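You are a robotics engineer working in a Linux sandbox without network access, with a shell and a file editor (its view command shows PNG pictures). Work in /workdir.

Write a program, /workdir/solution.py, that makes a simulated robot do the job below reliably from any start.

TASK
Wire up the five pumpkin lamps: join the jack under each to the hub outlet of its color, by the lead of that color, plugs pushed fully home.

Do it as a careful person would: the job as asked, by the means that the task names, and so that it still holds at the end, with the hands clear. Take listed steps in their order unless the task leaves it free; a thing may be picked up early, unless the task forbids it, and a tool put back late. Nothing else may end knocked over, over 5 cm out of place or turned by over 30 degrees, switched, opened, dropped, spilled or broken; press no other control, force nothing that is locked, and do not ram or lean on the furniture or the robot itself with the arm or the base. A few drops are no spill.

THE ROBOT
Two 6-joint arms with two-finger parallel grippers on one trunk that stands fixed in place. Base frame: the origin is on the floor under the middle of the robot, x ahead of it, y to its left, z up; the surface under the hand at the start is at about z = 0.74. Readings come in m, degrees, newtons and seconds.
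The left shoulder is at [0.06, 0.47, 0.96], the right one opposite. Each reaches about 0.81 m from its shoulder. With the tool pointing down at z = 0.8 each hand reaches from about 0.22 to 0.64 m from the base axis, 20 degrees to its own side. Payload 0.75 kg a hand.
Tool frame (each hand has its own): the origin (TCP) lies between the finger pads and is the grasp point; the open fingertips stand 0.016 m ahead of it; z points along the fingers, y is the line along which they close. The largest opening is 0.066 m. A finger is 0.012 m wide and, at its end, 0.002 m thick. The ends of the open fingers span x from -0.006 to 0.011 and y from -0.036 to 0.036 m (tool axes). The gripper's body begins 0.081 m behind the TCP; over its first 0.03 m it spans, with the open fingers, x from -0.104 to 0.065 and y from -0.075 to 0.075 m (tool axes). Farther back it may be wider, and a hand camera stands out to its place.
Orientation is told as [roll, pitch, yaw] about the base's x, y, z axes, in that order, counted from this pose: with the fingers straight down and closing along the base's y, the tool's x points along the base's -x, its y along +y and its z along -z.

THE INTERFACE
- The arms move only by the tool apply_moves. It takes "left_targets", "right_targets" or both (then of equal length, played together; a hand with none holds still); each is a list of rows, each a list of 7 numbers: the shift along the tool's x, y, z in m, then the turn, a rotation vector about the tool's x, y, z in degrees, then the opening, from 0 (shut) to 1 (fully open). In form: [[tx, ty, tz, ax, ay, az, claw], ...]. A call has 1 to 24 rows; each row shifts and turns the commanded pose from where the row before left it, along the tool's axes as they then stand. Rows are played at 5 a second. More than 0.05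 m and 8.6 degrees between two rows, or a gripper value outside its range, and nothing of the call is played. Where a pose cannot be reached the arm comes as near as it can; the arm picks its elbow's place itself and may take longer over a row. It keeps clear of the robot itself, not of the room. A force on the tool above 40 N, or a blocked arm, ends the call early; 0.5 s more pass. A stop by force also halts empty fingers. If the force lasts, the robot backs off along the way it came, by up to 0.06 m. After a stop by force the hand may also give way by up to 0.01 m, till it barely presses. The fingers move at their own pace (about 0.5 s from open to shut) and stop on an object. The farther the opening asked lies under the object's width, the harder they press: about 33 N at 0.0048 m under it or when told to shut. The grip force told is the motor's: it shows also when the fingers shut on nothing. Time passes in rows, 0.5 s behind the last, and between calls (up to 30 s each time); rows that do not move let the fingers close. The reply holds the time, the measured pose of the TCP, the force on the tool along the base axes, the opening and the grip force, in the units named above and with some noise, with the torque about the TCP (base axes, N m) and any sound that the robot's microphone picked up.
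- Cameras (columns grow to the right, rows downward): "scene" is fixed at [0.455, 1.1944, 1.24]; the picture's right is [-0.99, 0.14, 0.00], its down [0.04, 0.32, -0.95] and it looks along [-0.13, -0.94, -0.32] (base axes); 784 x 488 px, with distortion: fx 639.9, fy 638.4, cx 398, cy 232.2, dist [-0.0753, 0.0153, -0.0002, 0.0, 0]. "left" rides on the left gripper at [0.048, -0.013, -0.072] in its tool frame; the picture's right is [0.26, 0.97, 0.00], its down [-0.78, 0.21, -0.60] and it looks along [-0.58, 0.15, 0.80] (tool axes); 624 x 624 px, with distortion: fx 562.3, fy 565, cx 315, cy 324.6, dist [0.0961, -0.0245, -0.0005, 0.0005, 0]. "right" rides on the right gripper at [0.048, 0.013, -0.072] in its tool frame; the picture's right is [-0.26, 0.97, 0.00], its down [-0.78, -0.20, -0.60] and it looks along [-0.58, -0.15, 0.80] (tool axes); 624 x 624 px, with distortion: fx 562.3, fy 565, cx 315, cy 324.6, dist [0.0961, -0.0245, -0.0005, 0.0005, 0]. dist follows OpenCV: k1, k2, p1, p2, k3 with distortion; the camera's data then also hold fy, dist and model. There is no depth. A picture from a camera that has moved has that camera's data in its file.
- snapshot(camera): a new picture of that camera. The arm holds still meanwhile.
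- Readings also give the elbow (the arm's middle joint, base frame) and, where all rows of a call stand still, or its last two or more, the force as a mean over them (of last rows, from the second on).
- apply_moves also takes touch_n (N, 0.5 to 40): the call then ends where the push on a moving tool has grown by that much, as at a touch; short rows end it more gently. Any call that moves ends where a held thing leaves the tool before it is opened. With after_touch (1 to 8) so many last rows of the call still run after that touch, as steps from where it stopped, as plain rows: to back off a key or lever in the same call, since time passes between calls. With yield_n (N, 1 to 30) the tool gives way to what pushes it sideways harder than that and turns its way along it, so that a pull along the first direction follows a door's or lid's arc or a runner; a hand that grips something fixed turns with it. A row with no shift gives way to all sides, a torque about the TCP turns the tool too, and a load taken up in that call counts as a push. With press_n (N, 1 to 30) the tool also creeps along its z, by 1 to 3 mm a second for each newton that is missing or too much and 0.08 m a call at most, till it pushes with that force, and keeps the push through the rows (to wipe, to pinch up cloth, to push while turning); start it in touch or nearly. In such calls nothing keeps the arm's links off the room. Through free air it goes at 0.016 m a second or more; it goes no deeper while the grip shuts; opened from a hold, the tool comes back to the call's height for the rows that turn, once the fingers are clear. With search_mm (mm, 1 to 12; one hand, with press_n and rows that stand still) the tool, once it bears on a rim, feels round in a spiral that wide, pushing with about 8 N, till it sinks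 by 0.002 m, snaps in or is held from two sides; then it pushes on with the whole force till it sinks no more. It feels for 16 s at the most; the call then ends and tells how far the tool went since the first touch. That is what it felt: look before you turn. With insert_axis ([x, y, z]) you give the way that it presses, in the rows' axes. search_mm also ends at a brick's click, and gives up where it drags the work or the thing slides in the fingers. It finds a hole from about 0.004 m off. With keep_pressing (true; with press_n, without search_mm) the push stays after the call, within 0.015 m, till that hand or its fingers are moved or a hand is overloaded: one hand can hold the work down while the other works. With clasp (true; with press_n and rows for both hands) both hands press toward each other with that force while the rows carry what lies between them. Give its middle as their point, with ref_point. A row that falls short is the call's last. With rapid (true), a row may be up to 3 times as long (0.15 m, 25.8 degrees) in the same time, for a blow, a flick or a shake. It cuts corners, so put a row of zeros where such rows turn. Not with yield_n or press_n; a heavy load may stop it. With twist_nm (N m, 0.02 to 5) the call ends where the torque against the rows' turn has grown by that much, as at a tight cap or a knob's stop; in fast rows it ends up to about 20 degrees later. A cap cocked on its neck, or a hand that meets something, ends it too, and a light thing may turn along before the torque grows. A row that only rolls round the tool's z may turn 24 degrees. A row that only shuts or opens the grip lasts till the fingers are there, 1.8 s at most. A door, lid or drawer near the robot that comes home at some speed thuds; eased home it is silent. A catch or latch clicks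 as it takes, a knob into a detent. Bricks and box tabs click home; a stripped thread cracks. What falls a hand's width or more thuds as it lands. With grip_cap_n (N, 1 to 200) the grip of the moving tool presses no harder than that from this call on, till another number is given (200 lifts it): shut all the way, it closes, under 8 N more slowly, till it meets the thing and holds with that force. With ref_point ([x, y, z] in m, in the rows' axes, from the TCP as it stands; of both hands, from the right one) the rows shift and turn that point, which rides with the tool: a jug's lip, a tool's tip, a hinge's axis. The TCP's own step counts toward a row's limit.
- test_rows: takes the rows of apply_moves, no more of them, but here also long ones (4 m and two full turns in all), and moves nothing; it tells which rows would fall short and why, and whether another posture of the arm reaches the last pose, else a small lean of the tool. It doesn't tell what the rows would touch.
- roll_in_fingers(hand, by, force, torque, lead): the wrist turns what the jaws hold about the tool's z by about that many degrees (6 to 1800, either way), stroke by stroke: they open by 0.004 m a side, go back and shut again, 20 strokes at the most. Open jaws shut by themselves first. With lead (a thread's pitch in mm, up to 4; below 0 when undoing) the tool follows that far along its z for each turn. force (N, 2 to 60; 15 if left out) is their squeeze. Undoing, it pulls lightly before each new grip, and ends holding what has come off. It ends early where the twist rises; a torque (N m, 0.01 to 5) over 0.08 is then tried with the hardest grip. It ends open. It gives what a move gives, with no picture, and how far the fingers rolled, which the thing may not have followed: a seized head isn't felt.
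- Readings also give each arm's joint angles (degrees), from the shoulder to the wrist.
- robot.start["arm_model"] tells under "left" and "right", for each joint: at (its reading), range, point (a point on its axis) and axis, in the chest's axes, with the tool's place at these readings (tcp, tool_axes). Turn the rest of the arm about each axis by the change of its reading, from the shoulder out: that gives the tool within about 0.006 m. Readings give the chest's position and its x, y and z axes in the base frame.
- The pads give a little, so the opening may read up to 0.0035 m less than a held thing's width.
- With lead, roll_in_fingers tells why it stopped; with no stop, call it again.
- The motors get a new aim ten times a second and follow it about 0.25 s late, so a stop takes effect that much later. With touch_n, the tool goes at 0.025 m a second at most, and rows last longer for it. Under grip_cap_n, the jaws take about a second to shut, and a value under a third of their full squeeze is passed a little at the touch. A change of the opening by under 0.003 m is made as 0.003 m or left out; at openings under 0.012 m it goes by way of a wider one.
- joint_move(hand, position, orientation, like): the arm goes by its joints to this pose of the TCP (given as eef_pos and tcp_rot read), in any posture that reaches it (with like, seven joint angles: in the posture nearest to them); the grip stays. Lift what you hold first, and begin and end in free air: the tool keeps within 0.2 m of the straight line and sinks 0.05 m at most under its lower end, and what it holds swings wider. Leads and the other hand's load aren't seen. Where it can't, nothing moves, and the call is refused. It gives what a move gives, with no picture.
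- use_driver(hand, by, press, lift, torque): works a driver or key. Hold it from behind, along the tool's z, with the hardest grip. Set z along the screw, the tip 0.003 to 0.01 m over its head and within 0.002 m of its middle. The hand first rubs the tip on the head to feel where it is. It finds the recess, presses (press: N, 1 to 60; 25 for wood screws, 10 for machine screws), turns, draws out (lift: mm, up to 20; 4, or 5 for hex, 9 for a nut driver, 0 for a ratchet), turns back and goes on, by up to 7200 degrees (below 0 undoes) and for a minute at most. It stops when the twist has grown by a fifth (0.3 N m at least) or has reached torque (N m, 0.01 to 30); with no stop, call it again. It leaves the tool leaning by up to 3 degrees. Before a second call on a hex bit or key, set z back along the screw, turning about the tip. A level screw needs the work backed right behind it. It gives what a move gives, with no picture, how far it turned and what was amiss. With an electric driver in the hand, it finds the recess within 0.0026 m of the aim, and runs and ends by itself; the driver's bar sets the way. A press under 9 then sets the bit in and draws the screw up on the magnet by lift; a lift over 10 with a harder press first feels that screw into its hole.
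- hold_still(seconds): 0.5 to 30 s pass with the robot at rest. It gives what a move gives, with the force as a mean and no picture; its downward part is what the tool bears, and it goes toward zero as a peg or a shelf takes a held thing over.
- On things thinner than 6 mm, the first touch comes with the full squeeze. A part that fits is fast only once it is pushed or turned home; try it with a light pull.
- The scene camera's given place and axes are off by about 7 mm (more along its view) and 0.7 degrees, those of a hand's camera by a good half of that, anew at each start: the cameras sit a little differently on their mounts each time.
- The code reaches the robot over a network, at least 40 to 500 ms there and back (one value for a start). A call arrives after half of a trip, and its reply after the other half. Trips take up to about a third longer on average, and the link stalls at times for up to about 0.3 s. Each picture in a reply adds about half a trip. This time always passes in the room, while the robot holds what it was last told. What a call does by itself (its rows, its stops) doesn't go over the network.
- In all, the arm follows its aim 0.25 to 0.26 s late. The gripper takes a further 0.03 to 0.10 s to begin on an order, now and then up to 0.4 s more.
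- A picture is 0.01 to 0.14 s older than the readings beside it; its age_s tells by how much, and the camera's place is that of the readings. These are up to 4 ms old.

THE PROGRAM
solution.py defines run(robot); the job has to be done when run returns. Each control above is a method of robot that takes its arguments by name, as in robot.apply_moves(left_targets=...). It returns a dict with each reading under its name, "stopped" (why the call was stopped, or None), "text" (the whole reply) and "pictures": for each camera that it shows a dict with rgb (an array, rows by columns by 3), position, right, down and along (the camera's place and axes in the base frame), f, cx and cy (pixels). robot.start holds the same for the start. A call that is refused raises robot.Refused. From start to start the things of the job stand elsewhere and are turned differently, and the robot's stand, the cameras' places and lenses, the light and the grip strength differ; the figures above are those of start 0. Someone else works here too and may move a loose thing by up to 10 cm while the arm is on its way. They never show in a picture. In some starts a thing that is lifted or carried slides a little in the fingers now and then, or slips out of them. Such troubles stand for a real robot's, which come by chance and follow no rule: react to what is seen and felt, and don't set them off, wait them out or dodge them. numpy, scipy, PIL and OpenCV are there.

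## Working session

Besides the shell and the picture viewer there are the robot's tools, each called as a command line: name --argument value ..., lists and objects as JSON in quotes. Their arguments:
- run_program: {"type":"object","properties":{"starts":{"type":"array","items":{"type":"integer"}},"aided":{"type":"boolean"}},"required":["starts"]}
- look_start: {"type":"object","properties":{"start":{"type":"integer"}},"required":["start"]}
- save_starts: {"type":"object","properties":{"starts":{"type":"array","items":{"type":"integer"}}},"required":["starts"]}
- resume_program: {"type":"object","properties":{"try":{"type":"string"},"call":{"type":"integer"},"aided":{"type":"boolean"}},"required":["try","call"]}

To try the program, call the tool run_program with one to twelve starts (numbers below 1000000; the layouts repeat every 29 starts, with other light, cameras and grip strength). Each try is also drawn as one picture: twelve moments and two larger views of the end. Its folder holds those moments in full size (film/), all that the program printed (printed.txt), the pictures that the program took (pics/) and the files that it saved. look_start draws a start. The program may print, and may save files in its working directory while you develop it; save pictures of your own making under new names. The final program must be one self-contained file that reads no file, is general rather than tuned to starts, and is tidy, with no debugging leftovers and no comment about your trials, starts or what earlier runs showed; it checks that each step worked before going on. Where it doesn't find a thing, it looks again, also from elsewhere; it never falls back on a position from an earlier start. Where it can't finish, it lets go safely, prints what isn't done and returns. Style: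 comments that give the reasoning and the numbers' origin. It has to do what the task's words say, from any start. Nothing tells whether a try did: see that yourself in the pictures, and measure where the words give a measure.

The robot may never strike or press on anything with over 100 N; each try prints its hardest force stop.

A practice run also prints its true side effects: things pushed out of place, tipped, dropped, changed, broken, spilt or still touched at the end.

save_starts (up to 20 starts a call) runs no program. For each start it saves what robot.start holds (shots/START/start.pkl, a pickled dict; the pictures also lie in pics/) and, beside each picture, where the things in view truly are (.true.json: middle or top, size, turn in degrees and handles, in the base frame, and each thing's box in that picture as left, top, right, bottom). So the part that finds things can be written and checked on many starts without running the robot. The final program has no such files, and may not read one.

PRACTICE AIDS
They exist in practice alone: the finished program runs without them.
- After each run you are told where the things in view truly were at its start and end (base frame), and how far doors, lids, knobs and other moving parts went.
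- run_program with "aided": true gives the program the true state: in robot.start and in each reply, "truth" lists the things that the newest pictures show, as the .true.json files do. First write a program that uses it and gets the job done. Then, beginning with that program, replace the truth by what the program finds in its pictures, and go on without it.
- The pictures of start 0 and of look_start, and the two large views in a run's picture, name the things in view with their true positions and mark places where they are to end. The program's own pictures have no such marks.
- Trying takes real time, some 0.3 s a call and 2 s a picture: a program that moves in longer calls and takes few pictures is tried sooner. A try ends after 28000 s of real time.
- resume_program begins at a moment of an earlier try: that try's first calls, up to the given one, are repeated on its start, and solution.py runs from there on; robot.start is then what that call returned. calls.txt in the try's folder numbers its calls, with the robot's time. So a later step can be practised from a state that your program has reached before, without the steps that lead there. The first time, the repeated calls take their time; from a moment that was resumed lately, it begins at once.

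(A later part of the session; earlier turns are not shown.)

```bash
cd /workdir; sed -n 420,490p src/60_work.py; cat src/50_hand.py src/45_table.py
```

```text
    def lit(self, jack):
        middle = apply(self.station.slot_pose(jack), PUMPKIN_MIDDLE)
        return any(glows(pic, camera, middle) for _, pic, camera in self.views_of(middle, [(0.3, 0, 20), (0.28, 25, 25)]))

    def stands_out(self, slot):
        """(How far the slot's plug stands out from the panel, that plug), or (inf, None) if it isn't there."""
        jack = self.station.slot_pose(slot)
        expected = Plug(self.station.colours[slot], apply(jack, -0.003 * EX), jack[:3, 0])
        for arm, pic, camera in self.views_of(expected.middle, [(0.2, 0, 0), (0.2, 30, 20)]):
            plug = fit_loose(pic, camera, expected, finger_mask(pic, arm.cal.mount(), arm.width))
            say("  inspect", slot, plug, apply(inverse(jack), plug.face) * 1e3)  #dbg
            if plug.score > 0.7 and same_place(plug, expected, 0.01):
                return -apply(inverse(jack), plug.face)[0], plug
        return np.inf, None

    def check(self):
        """A later pull on a cord may have undone earlier work. The hub is switched on, so a lamp glows once both
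        of its plugs are home. Where one stays dark, the end that stands out farther is to be plugged anew."""
        station = self.station
        self.table.disturbed()
        for jack in range(5, 10):
            ends = [station.colours.index(station.colours[jack]), jack]
            if station.filled.issuperset(ends) and not self.lit(jack):
                _, plug, slot = max(((*self.stands_out(slot), slot) for slot in ends), key=lambda end: end[0])
                print(f"The {station.colours[slot]} lamp is dark: the plug in the {self.name(slot)} has come loose.")
                station.filled.discard(slot)
                if plug is not None:
                    self.table.update(plug, plug)

    def work(self):
        """A clean run takes ten attempts and a few to lay plugs down; the limits leave room for three times that."""
        for _ in range(3):
            while self.open_slots() and self.setbacks.sum() < 20:
                mark(self)  #dbg
                self.step()
            mark(self)  #dbg
            self.check()
            if not self.open_slots():
                break

    def finish(self):
        """Empty hands, well away from the work, and a word on how it stands."""
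        for arm in sorted(self.station.arms, key=lambda arm: arm is not self.station.active):
            try:
                self.station.park(arm)
            except TROUBLES as why:
                self.recover(0, why)
        if self.station.colours is None:
            print("Not done: no lead is plugged in.")
        elif self.open_slots():
            print("Not done:", ", ".join(f"the {self.name(slot)}" for slot in self.open_slots()) + ".")
        else:
            print("All five lamps are wired up and glow.")


def run(robot):
    robot = Spy(robot)  #dbg
    job = Wiring(robot)
    for _ in range(3):
        try:
            if job.station.colours is None:
                job.prepare()
            job.work()
            break
        except TROUBLES as why:
            job.recover(0, why)
    job.finish()


# ---------------------------------------------------------------- grips

# With the wrist tilted back by 35 degrees the hand clears the pumpkins, and its camera sees plug and ring together.
WORK_TILT = rad(35)
PIN_TIP = np.array([PIN_L, 0, 0])
RELEASE_OPENING = 0.024
GRIP_BEHIND = 0.0115  # from the barrel's face to the middle of the fingers' ends


def nominal_hold(tilt=WORK_TILT, flipped=False, lean=0.0):
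    """The frame in the tool's that a plug is meant to have. The fingertips reach 5 mm past its axis, 1 mm short of
    the table (less if the hand leans), and stay 7 mm behind its face, so that they clear the panel at the end."""
    up, ahead = rot_y(tilt) @ -EZ, rot_y(tilt) @ -EX
    depth = min(0.005, (0.0055 - 0.008 * abs(np.sin(lean))) / np.cos(lean))
    middle = TIP_CORNERS.mean(0)
    axis = -ahead if flipped else ahead
    return held_pose(middle + up * (((TIP_CORNERS - middle) @ up).min() + depth) + axis * GRIP_BEHIND, axis)


def bite(held):
    """How far the fingertips reach past a held plug's axis."""
    return -apply(inverse(held), TIP_CORNERS)[:, 2].min()


def hand_on(plug, held, lean=0.0, opening=2 * BARREL_R):
    """The tool's pose that has the plug at `held`, raised as far as keeps the fingertips 0.5 mm off the table."""
    frame = pose(plug.face, rot_z(plug.yaw) @ rot_y(-plug.pitch) @ rot_x(lean))
    M = frame @ inverse(held)
    lowest = apply(M, TIP_CORNERS)[:, 2].min() - (opening / 2 + FINGER[-1, 3]) * abs(M[2, 1])
    return shifted(M, frame[:3, 2] * max(TABLE_Z + 0.0005 - lowest, 0) / max(frame[2, 2], 0.3))


class Grasp:
    """One way for one arm to take a plug: `lean` is the hand's roll about the plug's axis."""

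    def __init__(self, arm, tilt=WORK_TILT, flipped=False, lean=0.0):
        self.arm, self.lean, self.kind = arm, lean, (arm.hand, tilt, flipped)
        self.hold = nominal_hold(tilt, flipped, lean)
        self.opening = 0.030 if abs(lean) < rad(5) else 0.024
        self.for_plugging = tilt == WORK_TILT and not flipped and abs(lean) < rad(16)
        self.oddness = (lean / rad(18)) ** 2 + flipped + abs(tilt - WORK_TILT)

    def tool(self, plug, back=0.0, opening=2 * BARREL_R):
        """The tool's pose, so far back along its fingers. A plug that seems to hover is gripped up to 2 mm deeper:
        too deep a grip still holds, too shallow a one doesn't."""
        lower = Plug(plug.colour, plug.face - EZ * np.clip(plug.clear, 0, 0.002), plug.axis)
        return hand_on(lower, self.hold, self.lean, opening) @ pose(-back * EZ)

    def cost(self, plug, station, least_room=0.004):
        """None if the arm can't do it."""
        poses = [self.tool(plug, back) for back in (0, 0.03, 0.065)]
        joints = [self.arm.reach(M) for M in poses[::2]]
        if joints[0] is None or joints[1] is None:
            return None
        room = min(station.clearance(M, self.opening) for M in poses)
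        if room < least_room:
            return None
        return self.oddness + strain(joints[0]) / 2 + max(0.012 - room, 0) * 150


def all_grasps(arm):
    return [Grasp(arm, tilt, flipped, lean) for tilt in (WORK_TILT, rad(15), 0, rad(-20)) for flipped in (False, True)
            for lean in rad([0, 8, -8, 15, -15, 22, -22, 28, -28])]


def plugging_pose(jack, held, depth, lean=0.0, above=0.0):
    """The tool's pose that puts the held plug's tip so deep into the jack."""
    return jack @ pose([depth - PIN_L, 0, above], rot_x(lean)) @ inverse(held)


LOOK_DEPTH = -0.028  # from here the barrel shows clear of its ring in the picture
WAY_IN = ((-0.06, 0.035), (LOOK_DEPTH, 0.004), (PIN_L + 0.002, 0.0))  # (depth, height above the jack)


def plugging_lean(station, arm, slot, held):
    """(cost, lean) of the easiest way for this arm to fill the slot, or None. A plug is round, so the hand may
    lean toward its own shoulder to reach farther."""
    jack, ways = station.slot_pose(slot), []
    for lean in rad(np.arange(-30, 31, 7.5)):
        poses = [plugging_pose(jack, held, depth, lean, above) for depth, above in WAY_IN]
        joints = [arm.reach(M) for M in poses]
        if all(q is not None for q in joints) and station.clearance(poses[-1], 0, fingers=False) > 0.008:
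            ways.append((strain(joints[-1]) + (lean / rad(40)) ** 2, lean))
    return min(ways, default=None)


# ---------------------------------------------------------------- pushing a plug home

# A joint that is run through this much has left its dead band and ends at the same side of it each time.
RUN_UP = rad([1, 2.2, 1.5, 2, 1.2, 1.5])
STIFFNESS = np.array([160, 220, 200, 30, 50, 30])  # N m/rad: the motors' torque against their lag


def line_up(arm, jack, held, lean):
    """Bring the pin's tip within a millimetre of the jack's axis, 7 mm before it. Friction forbids small
    corrections, so each one is made with a fresh run-up. Tells how far off the tip still is."""
    def tip(q):
        return apply(inverse(jack) @ arm.cal.tool(q) @ held, PIN_TIP)

    goal = arm.cal.joints(plugging_pose(jack, held, -0.007, lean))
    for length in (0.015, 0.02, 0.025, 0.03):
        way = goal - arm.cal.joints(plugging_pose(jack, held, -0.007 - length, lean))
        run = np.sign(way) * np.maximum(np.abs(way), RUN_UP)
        if tip(goal - run)[0] < -0.017:
            break
    aim = goal + arm.aim - arm.q - arm.lead + np.sign(run) * DEAD_BAND
    for tries in range(7):
        arm.play([aim - run] * 3 + [aim - run * share for share in np.linspace(7 / 8, 0, 8)])
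        off = np.linalg.norm(tip(arm.q)[1:])
        say("   line", tip(arm.q) * 1e3)  #dbg
        if off < 0.001 + 0.0002 * tries:
            break
        aim = aim + (goal - arm.q) * (1 if tries == 0 else 0.6)
    return off


def push_home(arm, jack, held):
    """Feed the plug along the jack's axis until it snaps. A soft arm that is simply told to go deeper sags, and the
    plug buckles in the pinch; so the tip is steered back to the axis after each step, and what it falls short is
    turned into force along that axis alone. Tells whether it snapped; the arm is left without load."""
    step, tip, rest, friction = 0.0012, apply(held, PIN_TIP), arm.aim - arm.q, arm.force
    to_jack = np.kron(np.eye(2), jack[:3, :3].T)
    last, centre, snapped = None, None, False
    for _ in range(45):
        p, J = apply(inverse(jack) @ arm.tool, tip), to_jack @ arm.jacobian(tip)
        push = (friction - arm.force) @ jack[:3, 0]
        say("   push", p * 1e3, "%.1f" % push, arm.force, arm.width)  #dbg
        # A pin enters its hole under 10 N and meets the catch 5 mm deep; one that bears more sooner is on the rim.
        if push > np.interp(p[0], [0.0005, 0.003], [13, 24]) + 20 * (p[0] > 0.003) or np.linalg.norm(arm.force) > 36:
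            break
        if p[0] > PIN_L + 0.004 or np.linalg.norm(p[1:]) > 0.004 or arm.width < 0.008:
            break
        if centre is None and p[0] > 0.0015:
            centre = p[1:]  # from here on the hole itself tells where its axis is
        off = p[1:] if centre is None else p[1:] - centre
        short = np.clip(step - (p[0] - last), -0.001, 0.002) if last is not None and p[0] > -0.004 else 0
        force = short * (1200 if centre is None else 2000)  # N for each m that it fell short
        last = p[0]
        try:
            arm.play([arm.aim + np.linalg.solve(J, np.r_[step - 0.7 * short, -0.8 * off, 0, 0, 0]) + J[0] * force / STIFFNESS])
        except Setback:
            return "snap" in arm.text
        if "snap" in arm.text:
            snapped = True
            break
    say("   end", apply(inverse(jack) @ arm.tool, tip) * 1e3, snapped, arm.force)  #dbg
    arm.play([arm.aim, (arm.aim + arm.q + rest) / 2, arm.q + rest])
    return snapped or "snap" in arm.text


# ---------------------------------------------------------------- what lies on the table

CELL = 0.002
MAP_X, MAP_Y = np.arange(0.1, 0.7, CELL), np.arange(-0.66, 0.66, CELL)
# Views as (arm, distance to its own side, slanted). From 0.38 m straight above, each covers 0.4 m of the table's
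# length. The slanted ones, from the robot's side, see under the plugs that stand out from the hub.
VIEWS = [(k, y, False) for k in range(2) for y in (0.09, 0.29, 0.49)]
SLANTED_VIEWS = [(k, y, True) for k in range(2) for y in (0.03, 0.2, 0.4)]


def blocked_mask(pic, camera, boxes):
    """1 where any of the boxes (given in the frame that `camera` is in) shows."""
    mask = np.zeros(pic.rgb.shape[:2], np.uint8)
    for bounds in boxes:
        c = apply(inverse(camera), box_edges(bounds, 0.01))
        c = c[(c[:, 2] > 0.01) & (np.abs(c[:, :2]).max(1) < 3 * c[:, 2])]
        if len(c) > 2:
            cv2.fillPoly(mask, [cv2.convexHull(np.int32(pic.project(c, np.eye(4))))], 1)
    return mask


def same_place(a, b, within=0.015):
    return a.colour == b.colour and np.linalg.norm(a.middle - b.middle) < within


class Table:
    """The loose plugs and a map of the cords, as last seen. `fresh` holds the views taken, and `recent` the plugs
    seen, since a lead was last moved."""

    def __init__(self, station):
        self.station = station
        self.plugs, self.recent, self.doubted = [], [], []
        self.paint = {colour: np.zeros((len(MAP_X), len(MAP_Y)), bool) for colour in COLOURS}
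        self.fresh = set()

    def disturbed(self):
        self.fresh, self.recent = set(), []

    def forget(self, plug):
        self.plugs = [p for p in self.plugs if p is not plug and not same_place(p, plug)]

    def doubt(self, plug):
        """Nothing was there from close by: it has been moved. What is doubted twice in one place is no plug."""
        self.doubted.append(plug)
        self.forget(plug)
        self.disturbed()

    def on_table(self, points, margin=0.0):
        x, y = np.moveaxis(apply(inverse(self.station.fixture), points), -1, 0)[:2]
        back = np.where(np.abs(y) < 0.122, 0, np.where(np.abs(y) < 0.34, 0.0594, 0.2))
        return (x > margin - TABLE_DEPTH) & (x < back - margin) & (np.abs(np.asarray(points)[..., 1]) < 0.64 - margin)

    def note(self, arm, pic, camera, slanted=False):
        """Take in a picture: what it shows of the table replaces what was known there before the last move."""
        station = self.station
        boxes = [*FIXTURE, *(seated_box(slot) + [[-0.002], [0.002]] for slot in station.filled)]
        hidden = (blocked_mask(pic, inverse(station.fixture) @ camera, boxes) | blocked_mask(pic, camera, BENCH)
                  | finger_mask(pic, arm.cal.mount(), arm.width))
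        masks = {colour: mask * (1 - hidden) for colour, mask in paint_masks(pic, arm.table).items()}
        masks["white"] *= 1 - blocked_mask(pic, inverse(station.fixture) @ camera, TABS)

        def in_view(points):
            pixels, depth = pic.project(points, camera), (points - camera[:3, 3]) @ camera[:3, 2]
            u, v = np.moveaxis(np.clip(pixels + 0.5, 0, np.array(hidden.shape[::-1]) - 1).astype(int), -1, 0)
            return pic.inside(pixels, 6) & (hidden[v, u] == 0) & (depth > 0.03) & (depth < 0.5), u, v

        if not slanted:
            cells = np.stack(np.meshgrid(MAP_X, MAP_Y, [TABLE_Z + 2 * CORD_R], indexing="ij"), -1)[:, :, 0]
            shown, u, v = in_view(cells)
            shown &= self.on_table(cells, 0.004)
            for colour in COLOURS:
                self.paint[colour][shown] = masks[colour][v[shown], u[shown]] > 0.5
        self.plugs = [p for p in self.plugs
                      if p in self.recent or not in_view(np.array([p.face, p.middle, p.tail]))[0].all()]
        found = find_plugs(pic, camera, masks, lambda spot: self.on_table(spot) and np.linalg.norm(spot - camera[:3, 3]) < 0.55, hidden)
        for plug in found:
            if (sum(same_place(plug, p, 0.006) for p in self.doubted) < 2
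                    and not any(same_place(plug, p) and p.score > plug.score for p in self.recent)):
                self.update(plug, plug)
        say("view", found)  #dbg
        return found  #dbg

    def update(self, old, new):
        self.forget(old)
        self.plugs.append(new)
        self.recent.append(new)

    def look(self, view):
        station, arm, slanted = self.station, self.station.arms[view[0]], view[2]
        point = np.array([station.place[0] - 0.11, view[1] * arm.side, TABLE_Z])
        self.fresh.add(view)
        seen = station.look_from(arm, point, *((0.32, 0, -5) if slanted else (0.38, 90, -30)))
        if seen is not None:
            self.note(arm, *seen, slanted)

    def view_of(self, point):
        return min(VIEWS, key=lambda view: abs(view[1] * self.station.arms[view[0]].side - point[1]))

    def painted(self, colours, points):
        """Whether any of these colours lies at each of the points."""
        i = np.clip((points[..., 0] - MAP_X[0]) / CELL + 0.5, 0, len(MAP_X) - 1).astype(int)
        j = np.clip((points[..., 1] - MAP_Y[0]) / CELL + 0.5, 0, len(MAP_Y) - 1).astype(int)
        return np.any([self.paint[colour][i, j] for colour in colours], 0)

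    def clutter(self, plug, reach, own=False):
        """Length of cord (m) that lies on the plug or within `reach` beside it; its own cord counts if asked for."""
        along, beside = np.meshgrid(np.arange(-BARREL_L, PIN_L, CELL), np.arange(-reach, reach + 1e-4, CELL))
        points = plug.face + along[..., None] * plug.axis + beside[..., None] * direction(plug.yaw + np.pi / 2)
        cells = self.painted([c for c in COLOURS if c != plug.colour], points)
        if own:
            cells |= self.painted([plug.colour], points) & (np.abs(beside) > BARREL_R + 0.005)
        return cells.sum() * CELL ** 2 / (2 * CORD_R)

    def follow_cord(self, colour, start, other_end=None):
        """The painted points of a cord that hang together with `start` more closely than with its other end, and
        how far along the cord each lies. Gaps of up to 4 cm, where it passes under something, are bridged, but
        count fivefold in finding the way."""
        i, j = np.nonzero(self.paint[colour])
        points = np.c_[MAP_X[i], MAP_Y[j]]
        for plug in self.plugs:
            points = points[np.linalg.norm(points - plug.face[:2], axis=1) > BARREL_L] if plug.colour == colour else points
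        ends = [end[:2] for end in (start, other_end) if end is not None]
        points = np.vstack([*ends, points])
        tree = cKDTree(points)
        steps = tree.sparse_distance_matrix(tree, 0.04, output_type="coo_matrix").tocsr()
        steps.data += 4 * np.maximum(steps.data - 1.5 * CELL, 0)
        cost, before, source = dijkstra(steps, indices=range(len(ends)), return_predecessors=True, min_only=True)
        joined = [k for k in np.argsort(cost) if source[k] == 0 and k > 0]
        lengths = np.zeros(len(points))
        for k in joined:
            lengths[k] = lengths[before[k]] + np.linalg.norm(points[k] - points[before[k]])
        return np.c_[points, np.full(len(points), TABLE_Z + CORD_R)][joined], lengths[joined]
```

```bash
cd /workdir; cat src/30_arm.py src/35_room.py src/40_survey.py dev/dbg.py lg.sh
```

```text
# ---------------------------------------------------------------- moving an arm

FULL_OPENING = 0.066
# Half the width of each joint's dead band: how far its command must lead before friction lets it move.
DEAD_BAND = rad([0.33, 0.72, 0.5, 0.22, 0.22, 0.3])
# The joints' ranges less a margin; also the elbow stays 30 degrees from straight and the wrist 15 from its
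# singular line, where small steps of the tool need large ones of the joints.
Q_MIN, Q_MAX = rad([-120, -95, 41, -160, 15, -168]), rad([120, 67, 160, 160, 121, 168])


class Setback(Exception):
    """A step didn't work; the hand is made free and the work is planned anew."""


class NoWay(Setback):
    """A move wasn't begun, as it would come too near something."""


TROUBLES = (Setback, ValueError, cv2.error)  # the last two come from a fit that a picture gives no hold


class Arm:
    """Moves one arm to true poses. `aim` follows the robot's commanded pose, `lead` where in its dead band each
    joint's command stands."""

    def __init__(self, robot, hand):
        self.robot, self.hand, self.side = robot, hand, SIDE[hand]
        self.cal = Calibration(robot.start, hand)
        self.chain = self.cal.chain
        self.opening = FULL_OPENING
        self.table = None
        self.read(robot.start)
        self.aim, self.lead = self.q.copy(), np.zeros(6)

    def read(self, reply):
        roll, pitch, yaw = rad(reply[self.hand + "_tcp_rot"])
        told = pose(reply[self.hand + "_eef_pos"], rot_z(yaw) @ rot_y(pitch) @ rot_x(roll) @ DOWN)
        self.q = self.chain.backward(told)
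        if self.q is None:
            self.q = rad(reply[self.hand + "_joint angles"])[[0, 1, 3, 4, 5, 6]]
        self.width = reply[self.hand + "_width"]
        self.force = np.array(reply[self.hand + "_contact_force"])
        self.text = reply.get("text", "")

    @property
    def tool(self):
        return self.cal.tool(self.q)

    def reach(self, M, slack=0.0):
        """Joint angles for the true pose M, or None if they come too near a limit."""
        q = self.cal.joints(M)
        return q if q is not None and (q > Q_MIN - slack).all() and (q < Q_MAX + slack).all() else None

    def jacobian(self, point):
        """Shift of a point of the tool, and the tool's turn, for each joint."""
        now, nudged = self.tool, [self.cal.tool(self.q + d) for d in np.eye(6) * 1e-6]
        return np.array([np.r_[apply(M, point) - apply(now, point), turn_of(M[:3, :3] @ now[:3, :3].T)]
                         for M in nudged]).T / 1e-6

    def play(self, aims):
        """Send the joint aims as rows."""
        aims, rows = [self.aim, *aims], []
        while len(rows) < len(aims) - 1:
            a, b = aims[len(rows):len(rows) + 2]
            step = inverse(self.chain.forward(a)) @ self.chain.forward(b)
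            row = np.r_[step[:3, 3], np.degrees(turn_of(step[:3, :3])), self.opening / FULL_OPENING]
            if np.linalg.norm(row[:3]) > 0.049 or np.linalg.norm(row[3:6]) > 8.5:  # the limits of a row
                aims.insert(len(rows) + 1, (a + b) / 2)
            else:
                rows.append(row.tolist())
        for i in range(0, len(rows), 24):
            before = self.q
            try:
                reply = self.robot.apply_moves(**{self.hand + "_targets": rows[i:i + 24]})
            except self.robot.Refused as why:
                raise Setback(f"a move of the {self.hand} arm was refused: {why}") from None
            self.read(reply)
            odd(self)  #dbg
            if reply["stopped"]:
                self.aim, self.lead = self.q.copy(), np.zeros(6)
                raise Setback(f"the {self.hand} arm was stopped: {reply['stopped']}")
            aim = aims[min(i + 24, len(rows))]
            self.lead = np.clip(self.lead + (aim - self.aim) - (self.q - before), -DEAD_BAND, DEAD_BAND)
            self.aim = aim

    def between(self, qa, qb, step):
        """Joint angles that take the TCP straight from qa to qb. The hand turns as in a joint move, which is
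        always the way round that the wrist allows."""
        marks = [self.chain.forward(qa + (qb - qa) * t) for t in np.linspace(0, 1, 5)]
        a, b = marks[0][:3, 3], marks[-1][:3, 3]
        swing = sum(np.linalg.norm(turn_of(M[:3, :3].T @ N[:3, :3])) for M, N in zip(marks, marks[1:]))
        n = int(np.ceil(max(np.linalg.norm(b - a) / step, swing / rad(7), 1)))
        path = []
        for t in np.arange(1, n + 1) / n:
            q = qa + (qb - qa) * t
            straight = self.chain.backward(pose(a + (b - a) * t, self.chain.forward(q)[:3, :3]))
            path.append(q if straight is None else straight)
        return path

    def go(self, *targets, step=0.035):
        """Through true poses. The command leads each joint by its dead band, the way it last has to go."""
        goals = [self.reach(M, rad(6)) for M in targets]
        if any(goal is None for goal in goals):
            raise Setback(f"out of the {self.hand} arm's reach")
        # A free arm is never farther from its command than friction and sag allow.
        self.aim = self.q + np.clip(self.aim - self.q, -rad(3), rad(3))
        offset = self.aim - self.q - self.lead
        aims, last, lead = [self.aim], self.q, self.lead
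        for goal in goals:
            way = goal - last
            share = np.clip(np.abs(way) / rad(0.12), 0, 1)
            lead = lead + share * (np.sign(way) * DEAD_BAND - lead)
            aims += self.between(aims[-1], goal + offset + lead, step)
            last = goal
        self.play(aims[1:])

    def grip(self, opening):
        self.opening = opening
        self.play([self.aim] * 2)

    def look(self):
        """A picture, and the camera's true pose. The pause first lets the arm come to rest."""
        self.play([self.aim])
        pic = Picture(self.robot.snapshot(camera=self.hand)["pictures"][self.hand])
        pic.q = self.cal.joints_of(pic)
        if pic.q is None:
            pic.q = self.q
        self.table = table_tint(pic, self.table)
        return pic, self.cal.camera(pic.q)


# ---------------------------------------------------------------- room for the hand

def box(x, y, z):
    return np.array([x, y, z], float).T


def box_edges(bounds, step=0.008):
    """Points along the twelve edges of a box."""
    axes = [np.linspace(a, b, int((b - a) / step) + 2) for a, b in bounds.T]
    grid = np.stack(np.meshgrid(*axes), -1).reshape(-1, 3)
    return grid[((grid == bounds[0]) | (grid == bounds[1])).sum(1) >= 2]


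def box_distance(points, boxes):
    """The least distance of any point from any box; below 0 inside."""
    out = np.maximum(boxes[:, :1] - points, points - boxes[:, 1:])
    return (np.linalg.norm(np.maximum(out, 0), axis=2) + np.minimum(out.max(2), 0)).min()


# The hand in its tool frame, from the specification and from its silhouettes in the other hand's camera:
# rail, bracket, camera, wrist; and a finger's z, least x, greatest x and outer y beyond half the opening.
HAND_BODY = np.vstack([box_edges(box((-0.036, 0.036), (-0.075, 0.075), (-0.100, -0.081))),
                       box_edges(box((-0.114, -0.036), (-0.026, 0.026), (-0.135, -0.100))),
                       box_edges(box((0.036, 0.065), (-0.026, 0.026), (-0.092, -0.070))),
                       box_edges(box((-0.030, 0.030), (-0.030, 0.030), (-0.230, -0.135)), 0.02)])
FINGER = 1e-3 * np.array([[-81, -28, 28, 28], [-55, -27, 27, 26], [-10, -13, 14, 13.3], [16, -1.5, 8.3, 2]])
TIP_CORNERS = np.array([[-0.0015, 0, 0.016], [0.0083, 0, 0.016]])

# The robot's own bench and the arms' feet, in the base frame.
BENCH = np.array([box((-0.3, 0.18), (-0.63, 0.63), (0.78, 0.838)),
                  box((-0.1, 0.135), (0.395, 0.545), (0.83, 0.99)), box((-0.1, 0.135), (-0.545, -0.395), (0.83, 0.99))])
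# In the fixture's frame: the hub, its switch, the riser, the row of pumpkins (flanks, crowns) and their stems.
FIXTURE = np.array([box((0, 0.06), (-0.122, 0.122), (-0.03, 0.03)), box((0.02, 0.046), (-0.115, -0.07), (0.03, 0.04)),
                    box((0.0594, 0.2), (-0.34, 0.34), (-0.03, 0.077)), box((0.066, 0.19), (-0.32, 0.32), (0.077, 0.145)),
                    box((0.085, 0.17), (-0.31, 0.31), (0.145, 0.175)), box((0.11, 0.14), (-0.28, 0.28), (0.175, 0.2))])
# The bright metal tabs by which hub and riser are screwed down.
TABS = np.array([box(x, sorted(side * np.array(y)), (-0.03, -0.027)) for side in (-1, 1)
                 for x, y in (((0.018, 0.042), (0.122, 0.15)), ((0.115, 0.145), (0.34, 0.37)))])
TABLE_DEPTH = 0.27  # from the hub's face to the table's near edge


def finger_points(opening):
    z = np.linspace(FINGER[0, 0], FINGER[-1, 0], 13)
    low, high, outer = (np.interp(z, FINGER[:, 0], FINGER[:, k]) for k in (1, 2, 3))
    return np.vstack([np.c_[low + (high - low) * share, side * (opening / 2 + outer), z]
                      for share in (0, 0.5, 1) for side in (-1, 1)])


def seated_box(slot):
    """A plug that sits in a slot, in the fixture's frame."""
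    return SLOTS[slot] + box((-TAIL_L, 0), (-BARREL_R, BARREL_R), (-BARREL_R, BARREL_R))


def strain(q):
    """How awkward a posture is: a nearly straight elbow or wrist makes the arm soft and its steps coarse."""
    return max(rad(65) - q[2], 0) ** 2 * 12 + max(rad(32) - q[4], 0) ** 2 * 12 + max(abs(q[5]) - rad(140), 0) ** 2 * 4


# ---------------------------------------------------------------- finding the fixture

def match_rings(camera, rings):
    """Which slots a picture's rings are, with nothing known but the table's height. A ring's size gives its
    distance; the two rows' unlike pitches make the match unique once both show. Gives (slots, fixture's origin)."""
    if len(rings) < 4:
        return None
    seen = np.array([m for _, m in rings])
    rays = np.c_[seen[:, :2], np.ones(len(seen))] @ camera[:3, :3].T
    points = camera[:3, 3] + rays * (RING_R * np.sqrt(np.abs(rays[:, 0])) / seen[:, 2])[:, None]
    anchor = points[np.linalg.norm(points - points.mean(0), axis=1).argmin()]
    matches = []
    for slot in SLOTS:
        slots = np.linalg.norm((points - anchor + slot)[:, None] - SLOTS, axis=2).argmin(1)
        a, b = SLOTS[slots] - SLOTS[slots].mean(0), points - points.mean(0)
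        if len(set(slots)) < len(slots) or slots.min() > 4 or slots.max() < 5:
            continue
        R = nearest_rotation(b.T @ a + 1e-4 * np.eye(3))
        matches.append((np.sqrt(((b - a @ R.T) ** 2).sum(1).mean()), list(slots), anchor - slot))
    matches.sort(key=lambda m: m[0])
    if matches and matches[0][0] < 0.008 and abs(matches[0][2][2] - OUTLET_Z) < 0.06:
        return matches[0][1:]
    return None


class Station:
    """The two arms, and the hub and riser as they have measured them."""

    def __init__(self, robot):
        self.arms = [Arm(robot, hand) for hand in HANDS]
        self.place = self.colours = None
        self.votes = np.zeros((len(SLOTS), len(COLOURS)))
        self.filled = set()
        self.active = None

    @property
    def fixture(self):
        return fixture_pose(self.place)

    def slot_pose(self, slot):
        return self.fixture @ pose(SLOTS[slot])

    def clearance(self, M, opening, held=None, fingers=True):
        """How near the hand at the pose M (with a plug held at `held`) comes to anything that stands fast."""
        body = apply(M, HAND_BODY)
        parts = [body] + [apply(M, finger_points(opening))] * fingers
        if held is not None:
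            parts.append(apply(M @ held, np.outer(np.linspace(-TAIL_L, PIN_L, 5), EX)))
        points = np.vstack(parts)
        nearest = min(body[:, 2].min() - TABLE_Z - 0.01, box_distance(points, BENCH))
        if self.place is not None:
            boxes = np.array([*FIXTURE, *map(seated_box, self.filled)])
            nearest = min(nearest, box_distance(apply(inverse(self.fixture), points), boxes))
        return nearest

    def route(self, arm, target, held=None):
        """Poses on a clear way to the target: straight if it can be, else higher and nearer the free middle.
        A free move ends up to a centimetre off its command, hence the 15 mm that are asked for."""
        opening, lane = max(arm.opening, arm.width), 0.33 if self.place is None else self.place[0] - 0.13
        enough = min(0.015, *(self.clearance(M, opening, held) - 0.002 for M in (arm.tool, target)))
        best = (min(enough, 0.003) - 0.004, None)
        for height, inward in ((0, 0), (0.84, 0), (0.84, 0.5), (0.88, 0), (0.88, 1), (0.94, 0.5), (1.02, 1)):
            detour = [shifted(M, [(lane - M[0, 3]) * inward, 0, max(height - M[2, 3], 0)]) for M in (arm.tool, target)]
            poses = [M for M in detour if height and arm.reach(M) is not None] + [target]
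            path = [arm.q]
            for M in poses:
                path += arm.between(path[-1], arm.cal.joints(M), 0.015)
            if np.abs(np.diff(path, axis=0)).max() > rad(30):  # the wrist would flip
                continue
            nearest = min(self.clearance(arm.cal.tool(q), opening, held) for q in path[1:])
            if nearest >= enough:
                return poses
            if nearest > best[0]:
                best = (nearest, poses)
        if best[1] is None:
            raise NoWay(f"no clear way for the {arm.hand} arm")
        return best[1]

    def travel(self, arm, target, held=None):
        """One arm works at a time; the other waits on its own side."""
        if self.active not in (None, arm):
            self.park(self.active)
        if arm.reach(target, rad(6)) is None:
            raise Setback(f"out of the {arm.hand} arm's reach")
        self.active = arm
        arm.go(*self.route(arm, target, held), step=0.035 if held is None else 0.02)

    def park(self, arm):
        self.travel(arm, pose([0.30, 0.36 * arm.side, 0.98], hand_axes(0, 0)))
        self.active = None

    def note_rings(self, arm, pic):
        """Add a picture's rings to the calibration."""
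        rings, camera = find_rings(pic), arm.cal.camera(pic.q)
        if len(arm.cal.ring_views) < 3:
            match = match_rings(camera, rings)
            if match is None:
                return
            slots = match[0]
            if self.place is None:
                self.place = np.r_[match[1][:2], 0]
        else:
            c = apply(inverse(camera) @ self.fixture, SLOTS[:, None] + RING)
            expected = middle_and_size(c[..., :2] / c[..., 2:])
            miss = [np.linalg.norm((expected - m) * [1, 1, 6], axis=1) / m[2] for _, m in rings]
            rings, slots = [r for r, m in zip(rings, miss) if m.min() < 1], [m.argmin() for m in miss if m.min() < 1]
        if rings:
            for slot, (colour, _) in zip(slots, rings):
                self.votes[slot, COLOURS.index(colour)] += 1
            arm.cal.ring_views.append((pic.q, slots, np.array([m for _, m in rings])))
            widths = [100, 30, 10, 3] if len(arm.cal.ring_views) < 5 else [10, 2]
            self.place = adjust([a.cal for a in self.arms], self.place, widths)

    def viewpoint(self, arm, point, distance, yaw, tilt, lean=0):
        """The tool's pose at which its camera looks at the point. Angles in degrees, mirrored for the right arm."""
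        R = hand_axes(*rad([yaw * arm.side, tilt, lean * arm.side]))
        mount = arm.cal.mount()
        return pose(point - R @ (mount[:3, 3] + mount[:3, 2] * distance), R)

    def look_from(self, arm, point, distance, yaw, tilt, lean=0):
        """A picture from there, or from the nearest such view that the arm can take; None if there is none."""
        for turned, nearer in ((0, 1), (-8, 1), (8, 1), (-16, 0.9), (16, 0.9), (-28, 0.8)):
            M = self.viewpoint(arm, point, distance * nearer, yaw + turned, tilt, lean)
            if arm.reach(M) is not None and self.clearance(M, FULL_OPENING) > 0.02:
                arm.opening = FULL_OPENING
                try:
                    self.travel(arm, M)
                except NoWay:
                    continue
                return arm.look()
        return None

    def calibrate(self, arm):
        """The fingers tell how the camera sits; the rings, seen from many sides, tell the arm's errors."""
        for opening, y in ((0.05, 0.25), (0.025, 0.25), (0.04, 0.15), (0.03, 0.35), (0.045, 0.42), (0.025, 0.1)):
            if len(arm.cal.finger_views) < 2:
                arm.opening = opening
                self.travel(arm, pose([0.28, y * arm.side, 0.87], hand_axes(0, rad(-10))))
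                arm.grip(opening)
                pic = arm.look()[0]
                edges = find_finger_edges(pic, arm.cal.mount(), arm.width)
                if edges is not None:
                    arm.cal.finger_views.append((pic, arm.width, *edges))
        # (place along the fixture, distance, yaw, tilt, lean): three wide views, then nearer ones at odd angles.
        wide = [(0, 0.36, -20, 15, 0), (0.04, 0.33, 0, 20, -12), (-0.05, 0.38, -40, 20, 0), (0.15, 0.38, -10, 15, 0),
                (-0.15, 0.4, -45, 20, 0), (0.25, 0.36, 0, 15, 0), (0, 0.3, -30, 25, 0)]
        near = [(0.1, 0.3, -45, 10, 10), (0.02, 0.24, -60, 30, 0), (0.15, 0.27, 30, 25, 0), (0.1, 0.28, 55, 5, -15),
                (0.03, 0.24, -5, 38, -20), (0.16, 0.24, 10, 0, 12), (0.08, 0.22, -20, 35, 15), (0.2, 0.2, 0, 30, 0)]
        for views, wanted in ((wide, 3), (near, 11)):
            for y, *view in views:
                if len(arm.cal.ring_views) < wanted:
                    # Until the fixture is found, the middle of the arms' common reach is searched.
                    middle = np.r_[[0.48, 0] if self.place is None else self.place[:2], OUTLET_Z]
                    seen = self.look_from(arm, middle + [0.025, y * arm.side, 0.02], *view)
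                    if seen is not None:
                        self.note_rings(arm, seen[0])
            if len(arm.cal.ring_views) < 3:
                raise Setback("the hub and the jacks were not found")
        say("calibrated", arm.hand, len(arm.cal.finger_views), [len(v[1]) for v in arm.cal.ring_views], self.place, np.degrees(arm.cal.x[:6]), arm.cal.x[6:12] * 1e3, "rms", np.sqrt((arm.cal.errors(arm.cal.x, self.fixture) ** 2).mean()))  #dbg

    def read_colours(self):
        """Each row has each colour once: take the order that most sightings agree with."""
        if ((self.votes.sum(1) == 0).reshape(2, 5).sum(1) > 1).any():
            raise Setback("the colours of the outlets and jacks were not all seen")
        self.colours = [COLOURS[k] for row in (self.votes[:5], self.votes[5:])
                        for k in linear_sum_assignment(-row / (row.sum(1, keepdims=True) + 1))[1]]
import pickle,time,io,json
np.set_printoptions(precision=1,suppress=True,linewidth=250)
N=[0,0.0]
class Spy:
    def __init__(s,robot): s.r=robot;s.start=robot.start;s.Refused=robot.Refused
    def __getattr__(s,k):
        f=getattr(s.r,k)
        def g(**kw):
            o=f(**kw);N[0]+=1;N[1]=o.get('time',N[1]);return o
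        return g
import os,builtins
def say(*a):
    if 'runs' in os.getcwd() or os.getcwd()!='/workdir':
        with open('log.txt','a') as f:builtins.print('[%d]'%N[0],*a,file=f)
    else:builtins.print('[%d]'%N[0],*a,flush=True)
def print(*a,**k):
    if os.getcwd()!='/workdir':say('PRINT',*a)
    if os.getcwd()=='/workdir' or 'is plugged' not in str(a[0]):builtins.print(*a,**k)
Plug.__repr__=lambda p:'%s(%.1f,%.1f,%.1f,%.0f,%.0f|%.2f)'%(p.colour[0],*(p.face*1e3),np.degrees(p.yaw),np.degrees(p.pitch),p.score)
def odd(arm):
    t=[l for l in arm.text.split('\n') if not l.startswith(('left_','right_','chest','left j','right j','time'))]
    if t:say('  !!',t)
_OWN=('Wiring','Station','Table','Arm','Calibration','Chain','Plug','Grasp')
def _flat(o,seen):
    if isinstance(o,Spy):return ('@robot',)
    if type(o).__name__ in _OWN:
        if id(o) not in seen:
            seen[id(o)]=[type(o).__name__,None]
            seen[id(o)][1]={k:([] if k=='finger_views' else _flat(v,seen)) for k,v in o.__dict__.items()}
        return ('@obj',id(o))
    if type(o) in(list,tuple):return type(o)(_flat(v,seen) for v in o)
    return o
def mark(job):
    import gzip
    seen={};root=_flat(job,seen);pickle.dump((root,seen,N[0]),gzip.open('state_%d.pkl'%N[0],'wb'));say('mark t=%.0f'%N[1],sorted(job.station.filled))
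def unmark(name,robot=None):
    import gzip
    root,seen,N[0]=pickle.load(gzip.open(name,'rb'));objs={k:object.__new__(globals()[v[0]]) for k,v in seen.items()}
    def un(o):
        if type(o) is tuple and o and isinstance(o[0],str) and o[0]=='@robot':return robot
        if type(o) is tuple and o and isinstance(o[0],str) and o[0]=='@obj':return objs[o[1]]
        if type(o) in(list,tuple):return type(o)(un(v) for v in o)
        return o
    for k,v in seen.items():objs[k].__dict__.update({a:un(b) for a,b in v[1].items()})
    job=un(root)
    for p in job.table.plugs+job.table.doubted:p.__init__(p.colour,p.face,p.axis,p.score,getattr(p,'eye',None))
    if not hasattr(job,'failures'):job.failures=[];job.table.recent=[];job.table.fresh=set();job.setbacks*=0
    return job
#!/bin/bash
# lg.sh RUN FROM TO [extra-exclude]
awk -v a=${2:-0} -v b=${3:-99999} '{n=substr($1,2)+0; if(n>=a&&n<=b)print}' runs/$1/log.txt | grep -v "   push\|   line\|  down\|view \[\]\|heard: snap\|is plugged${4:+\|$4}" | sed -e "s/np.float64//g;s/np.False_/False/;s/array//;s/the commanded pose is now the measured one//;s/(the readings are from after the stop)//" | cut -c1-170
```

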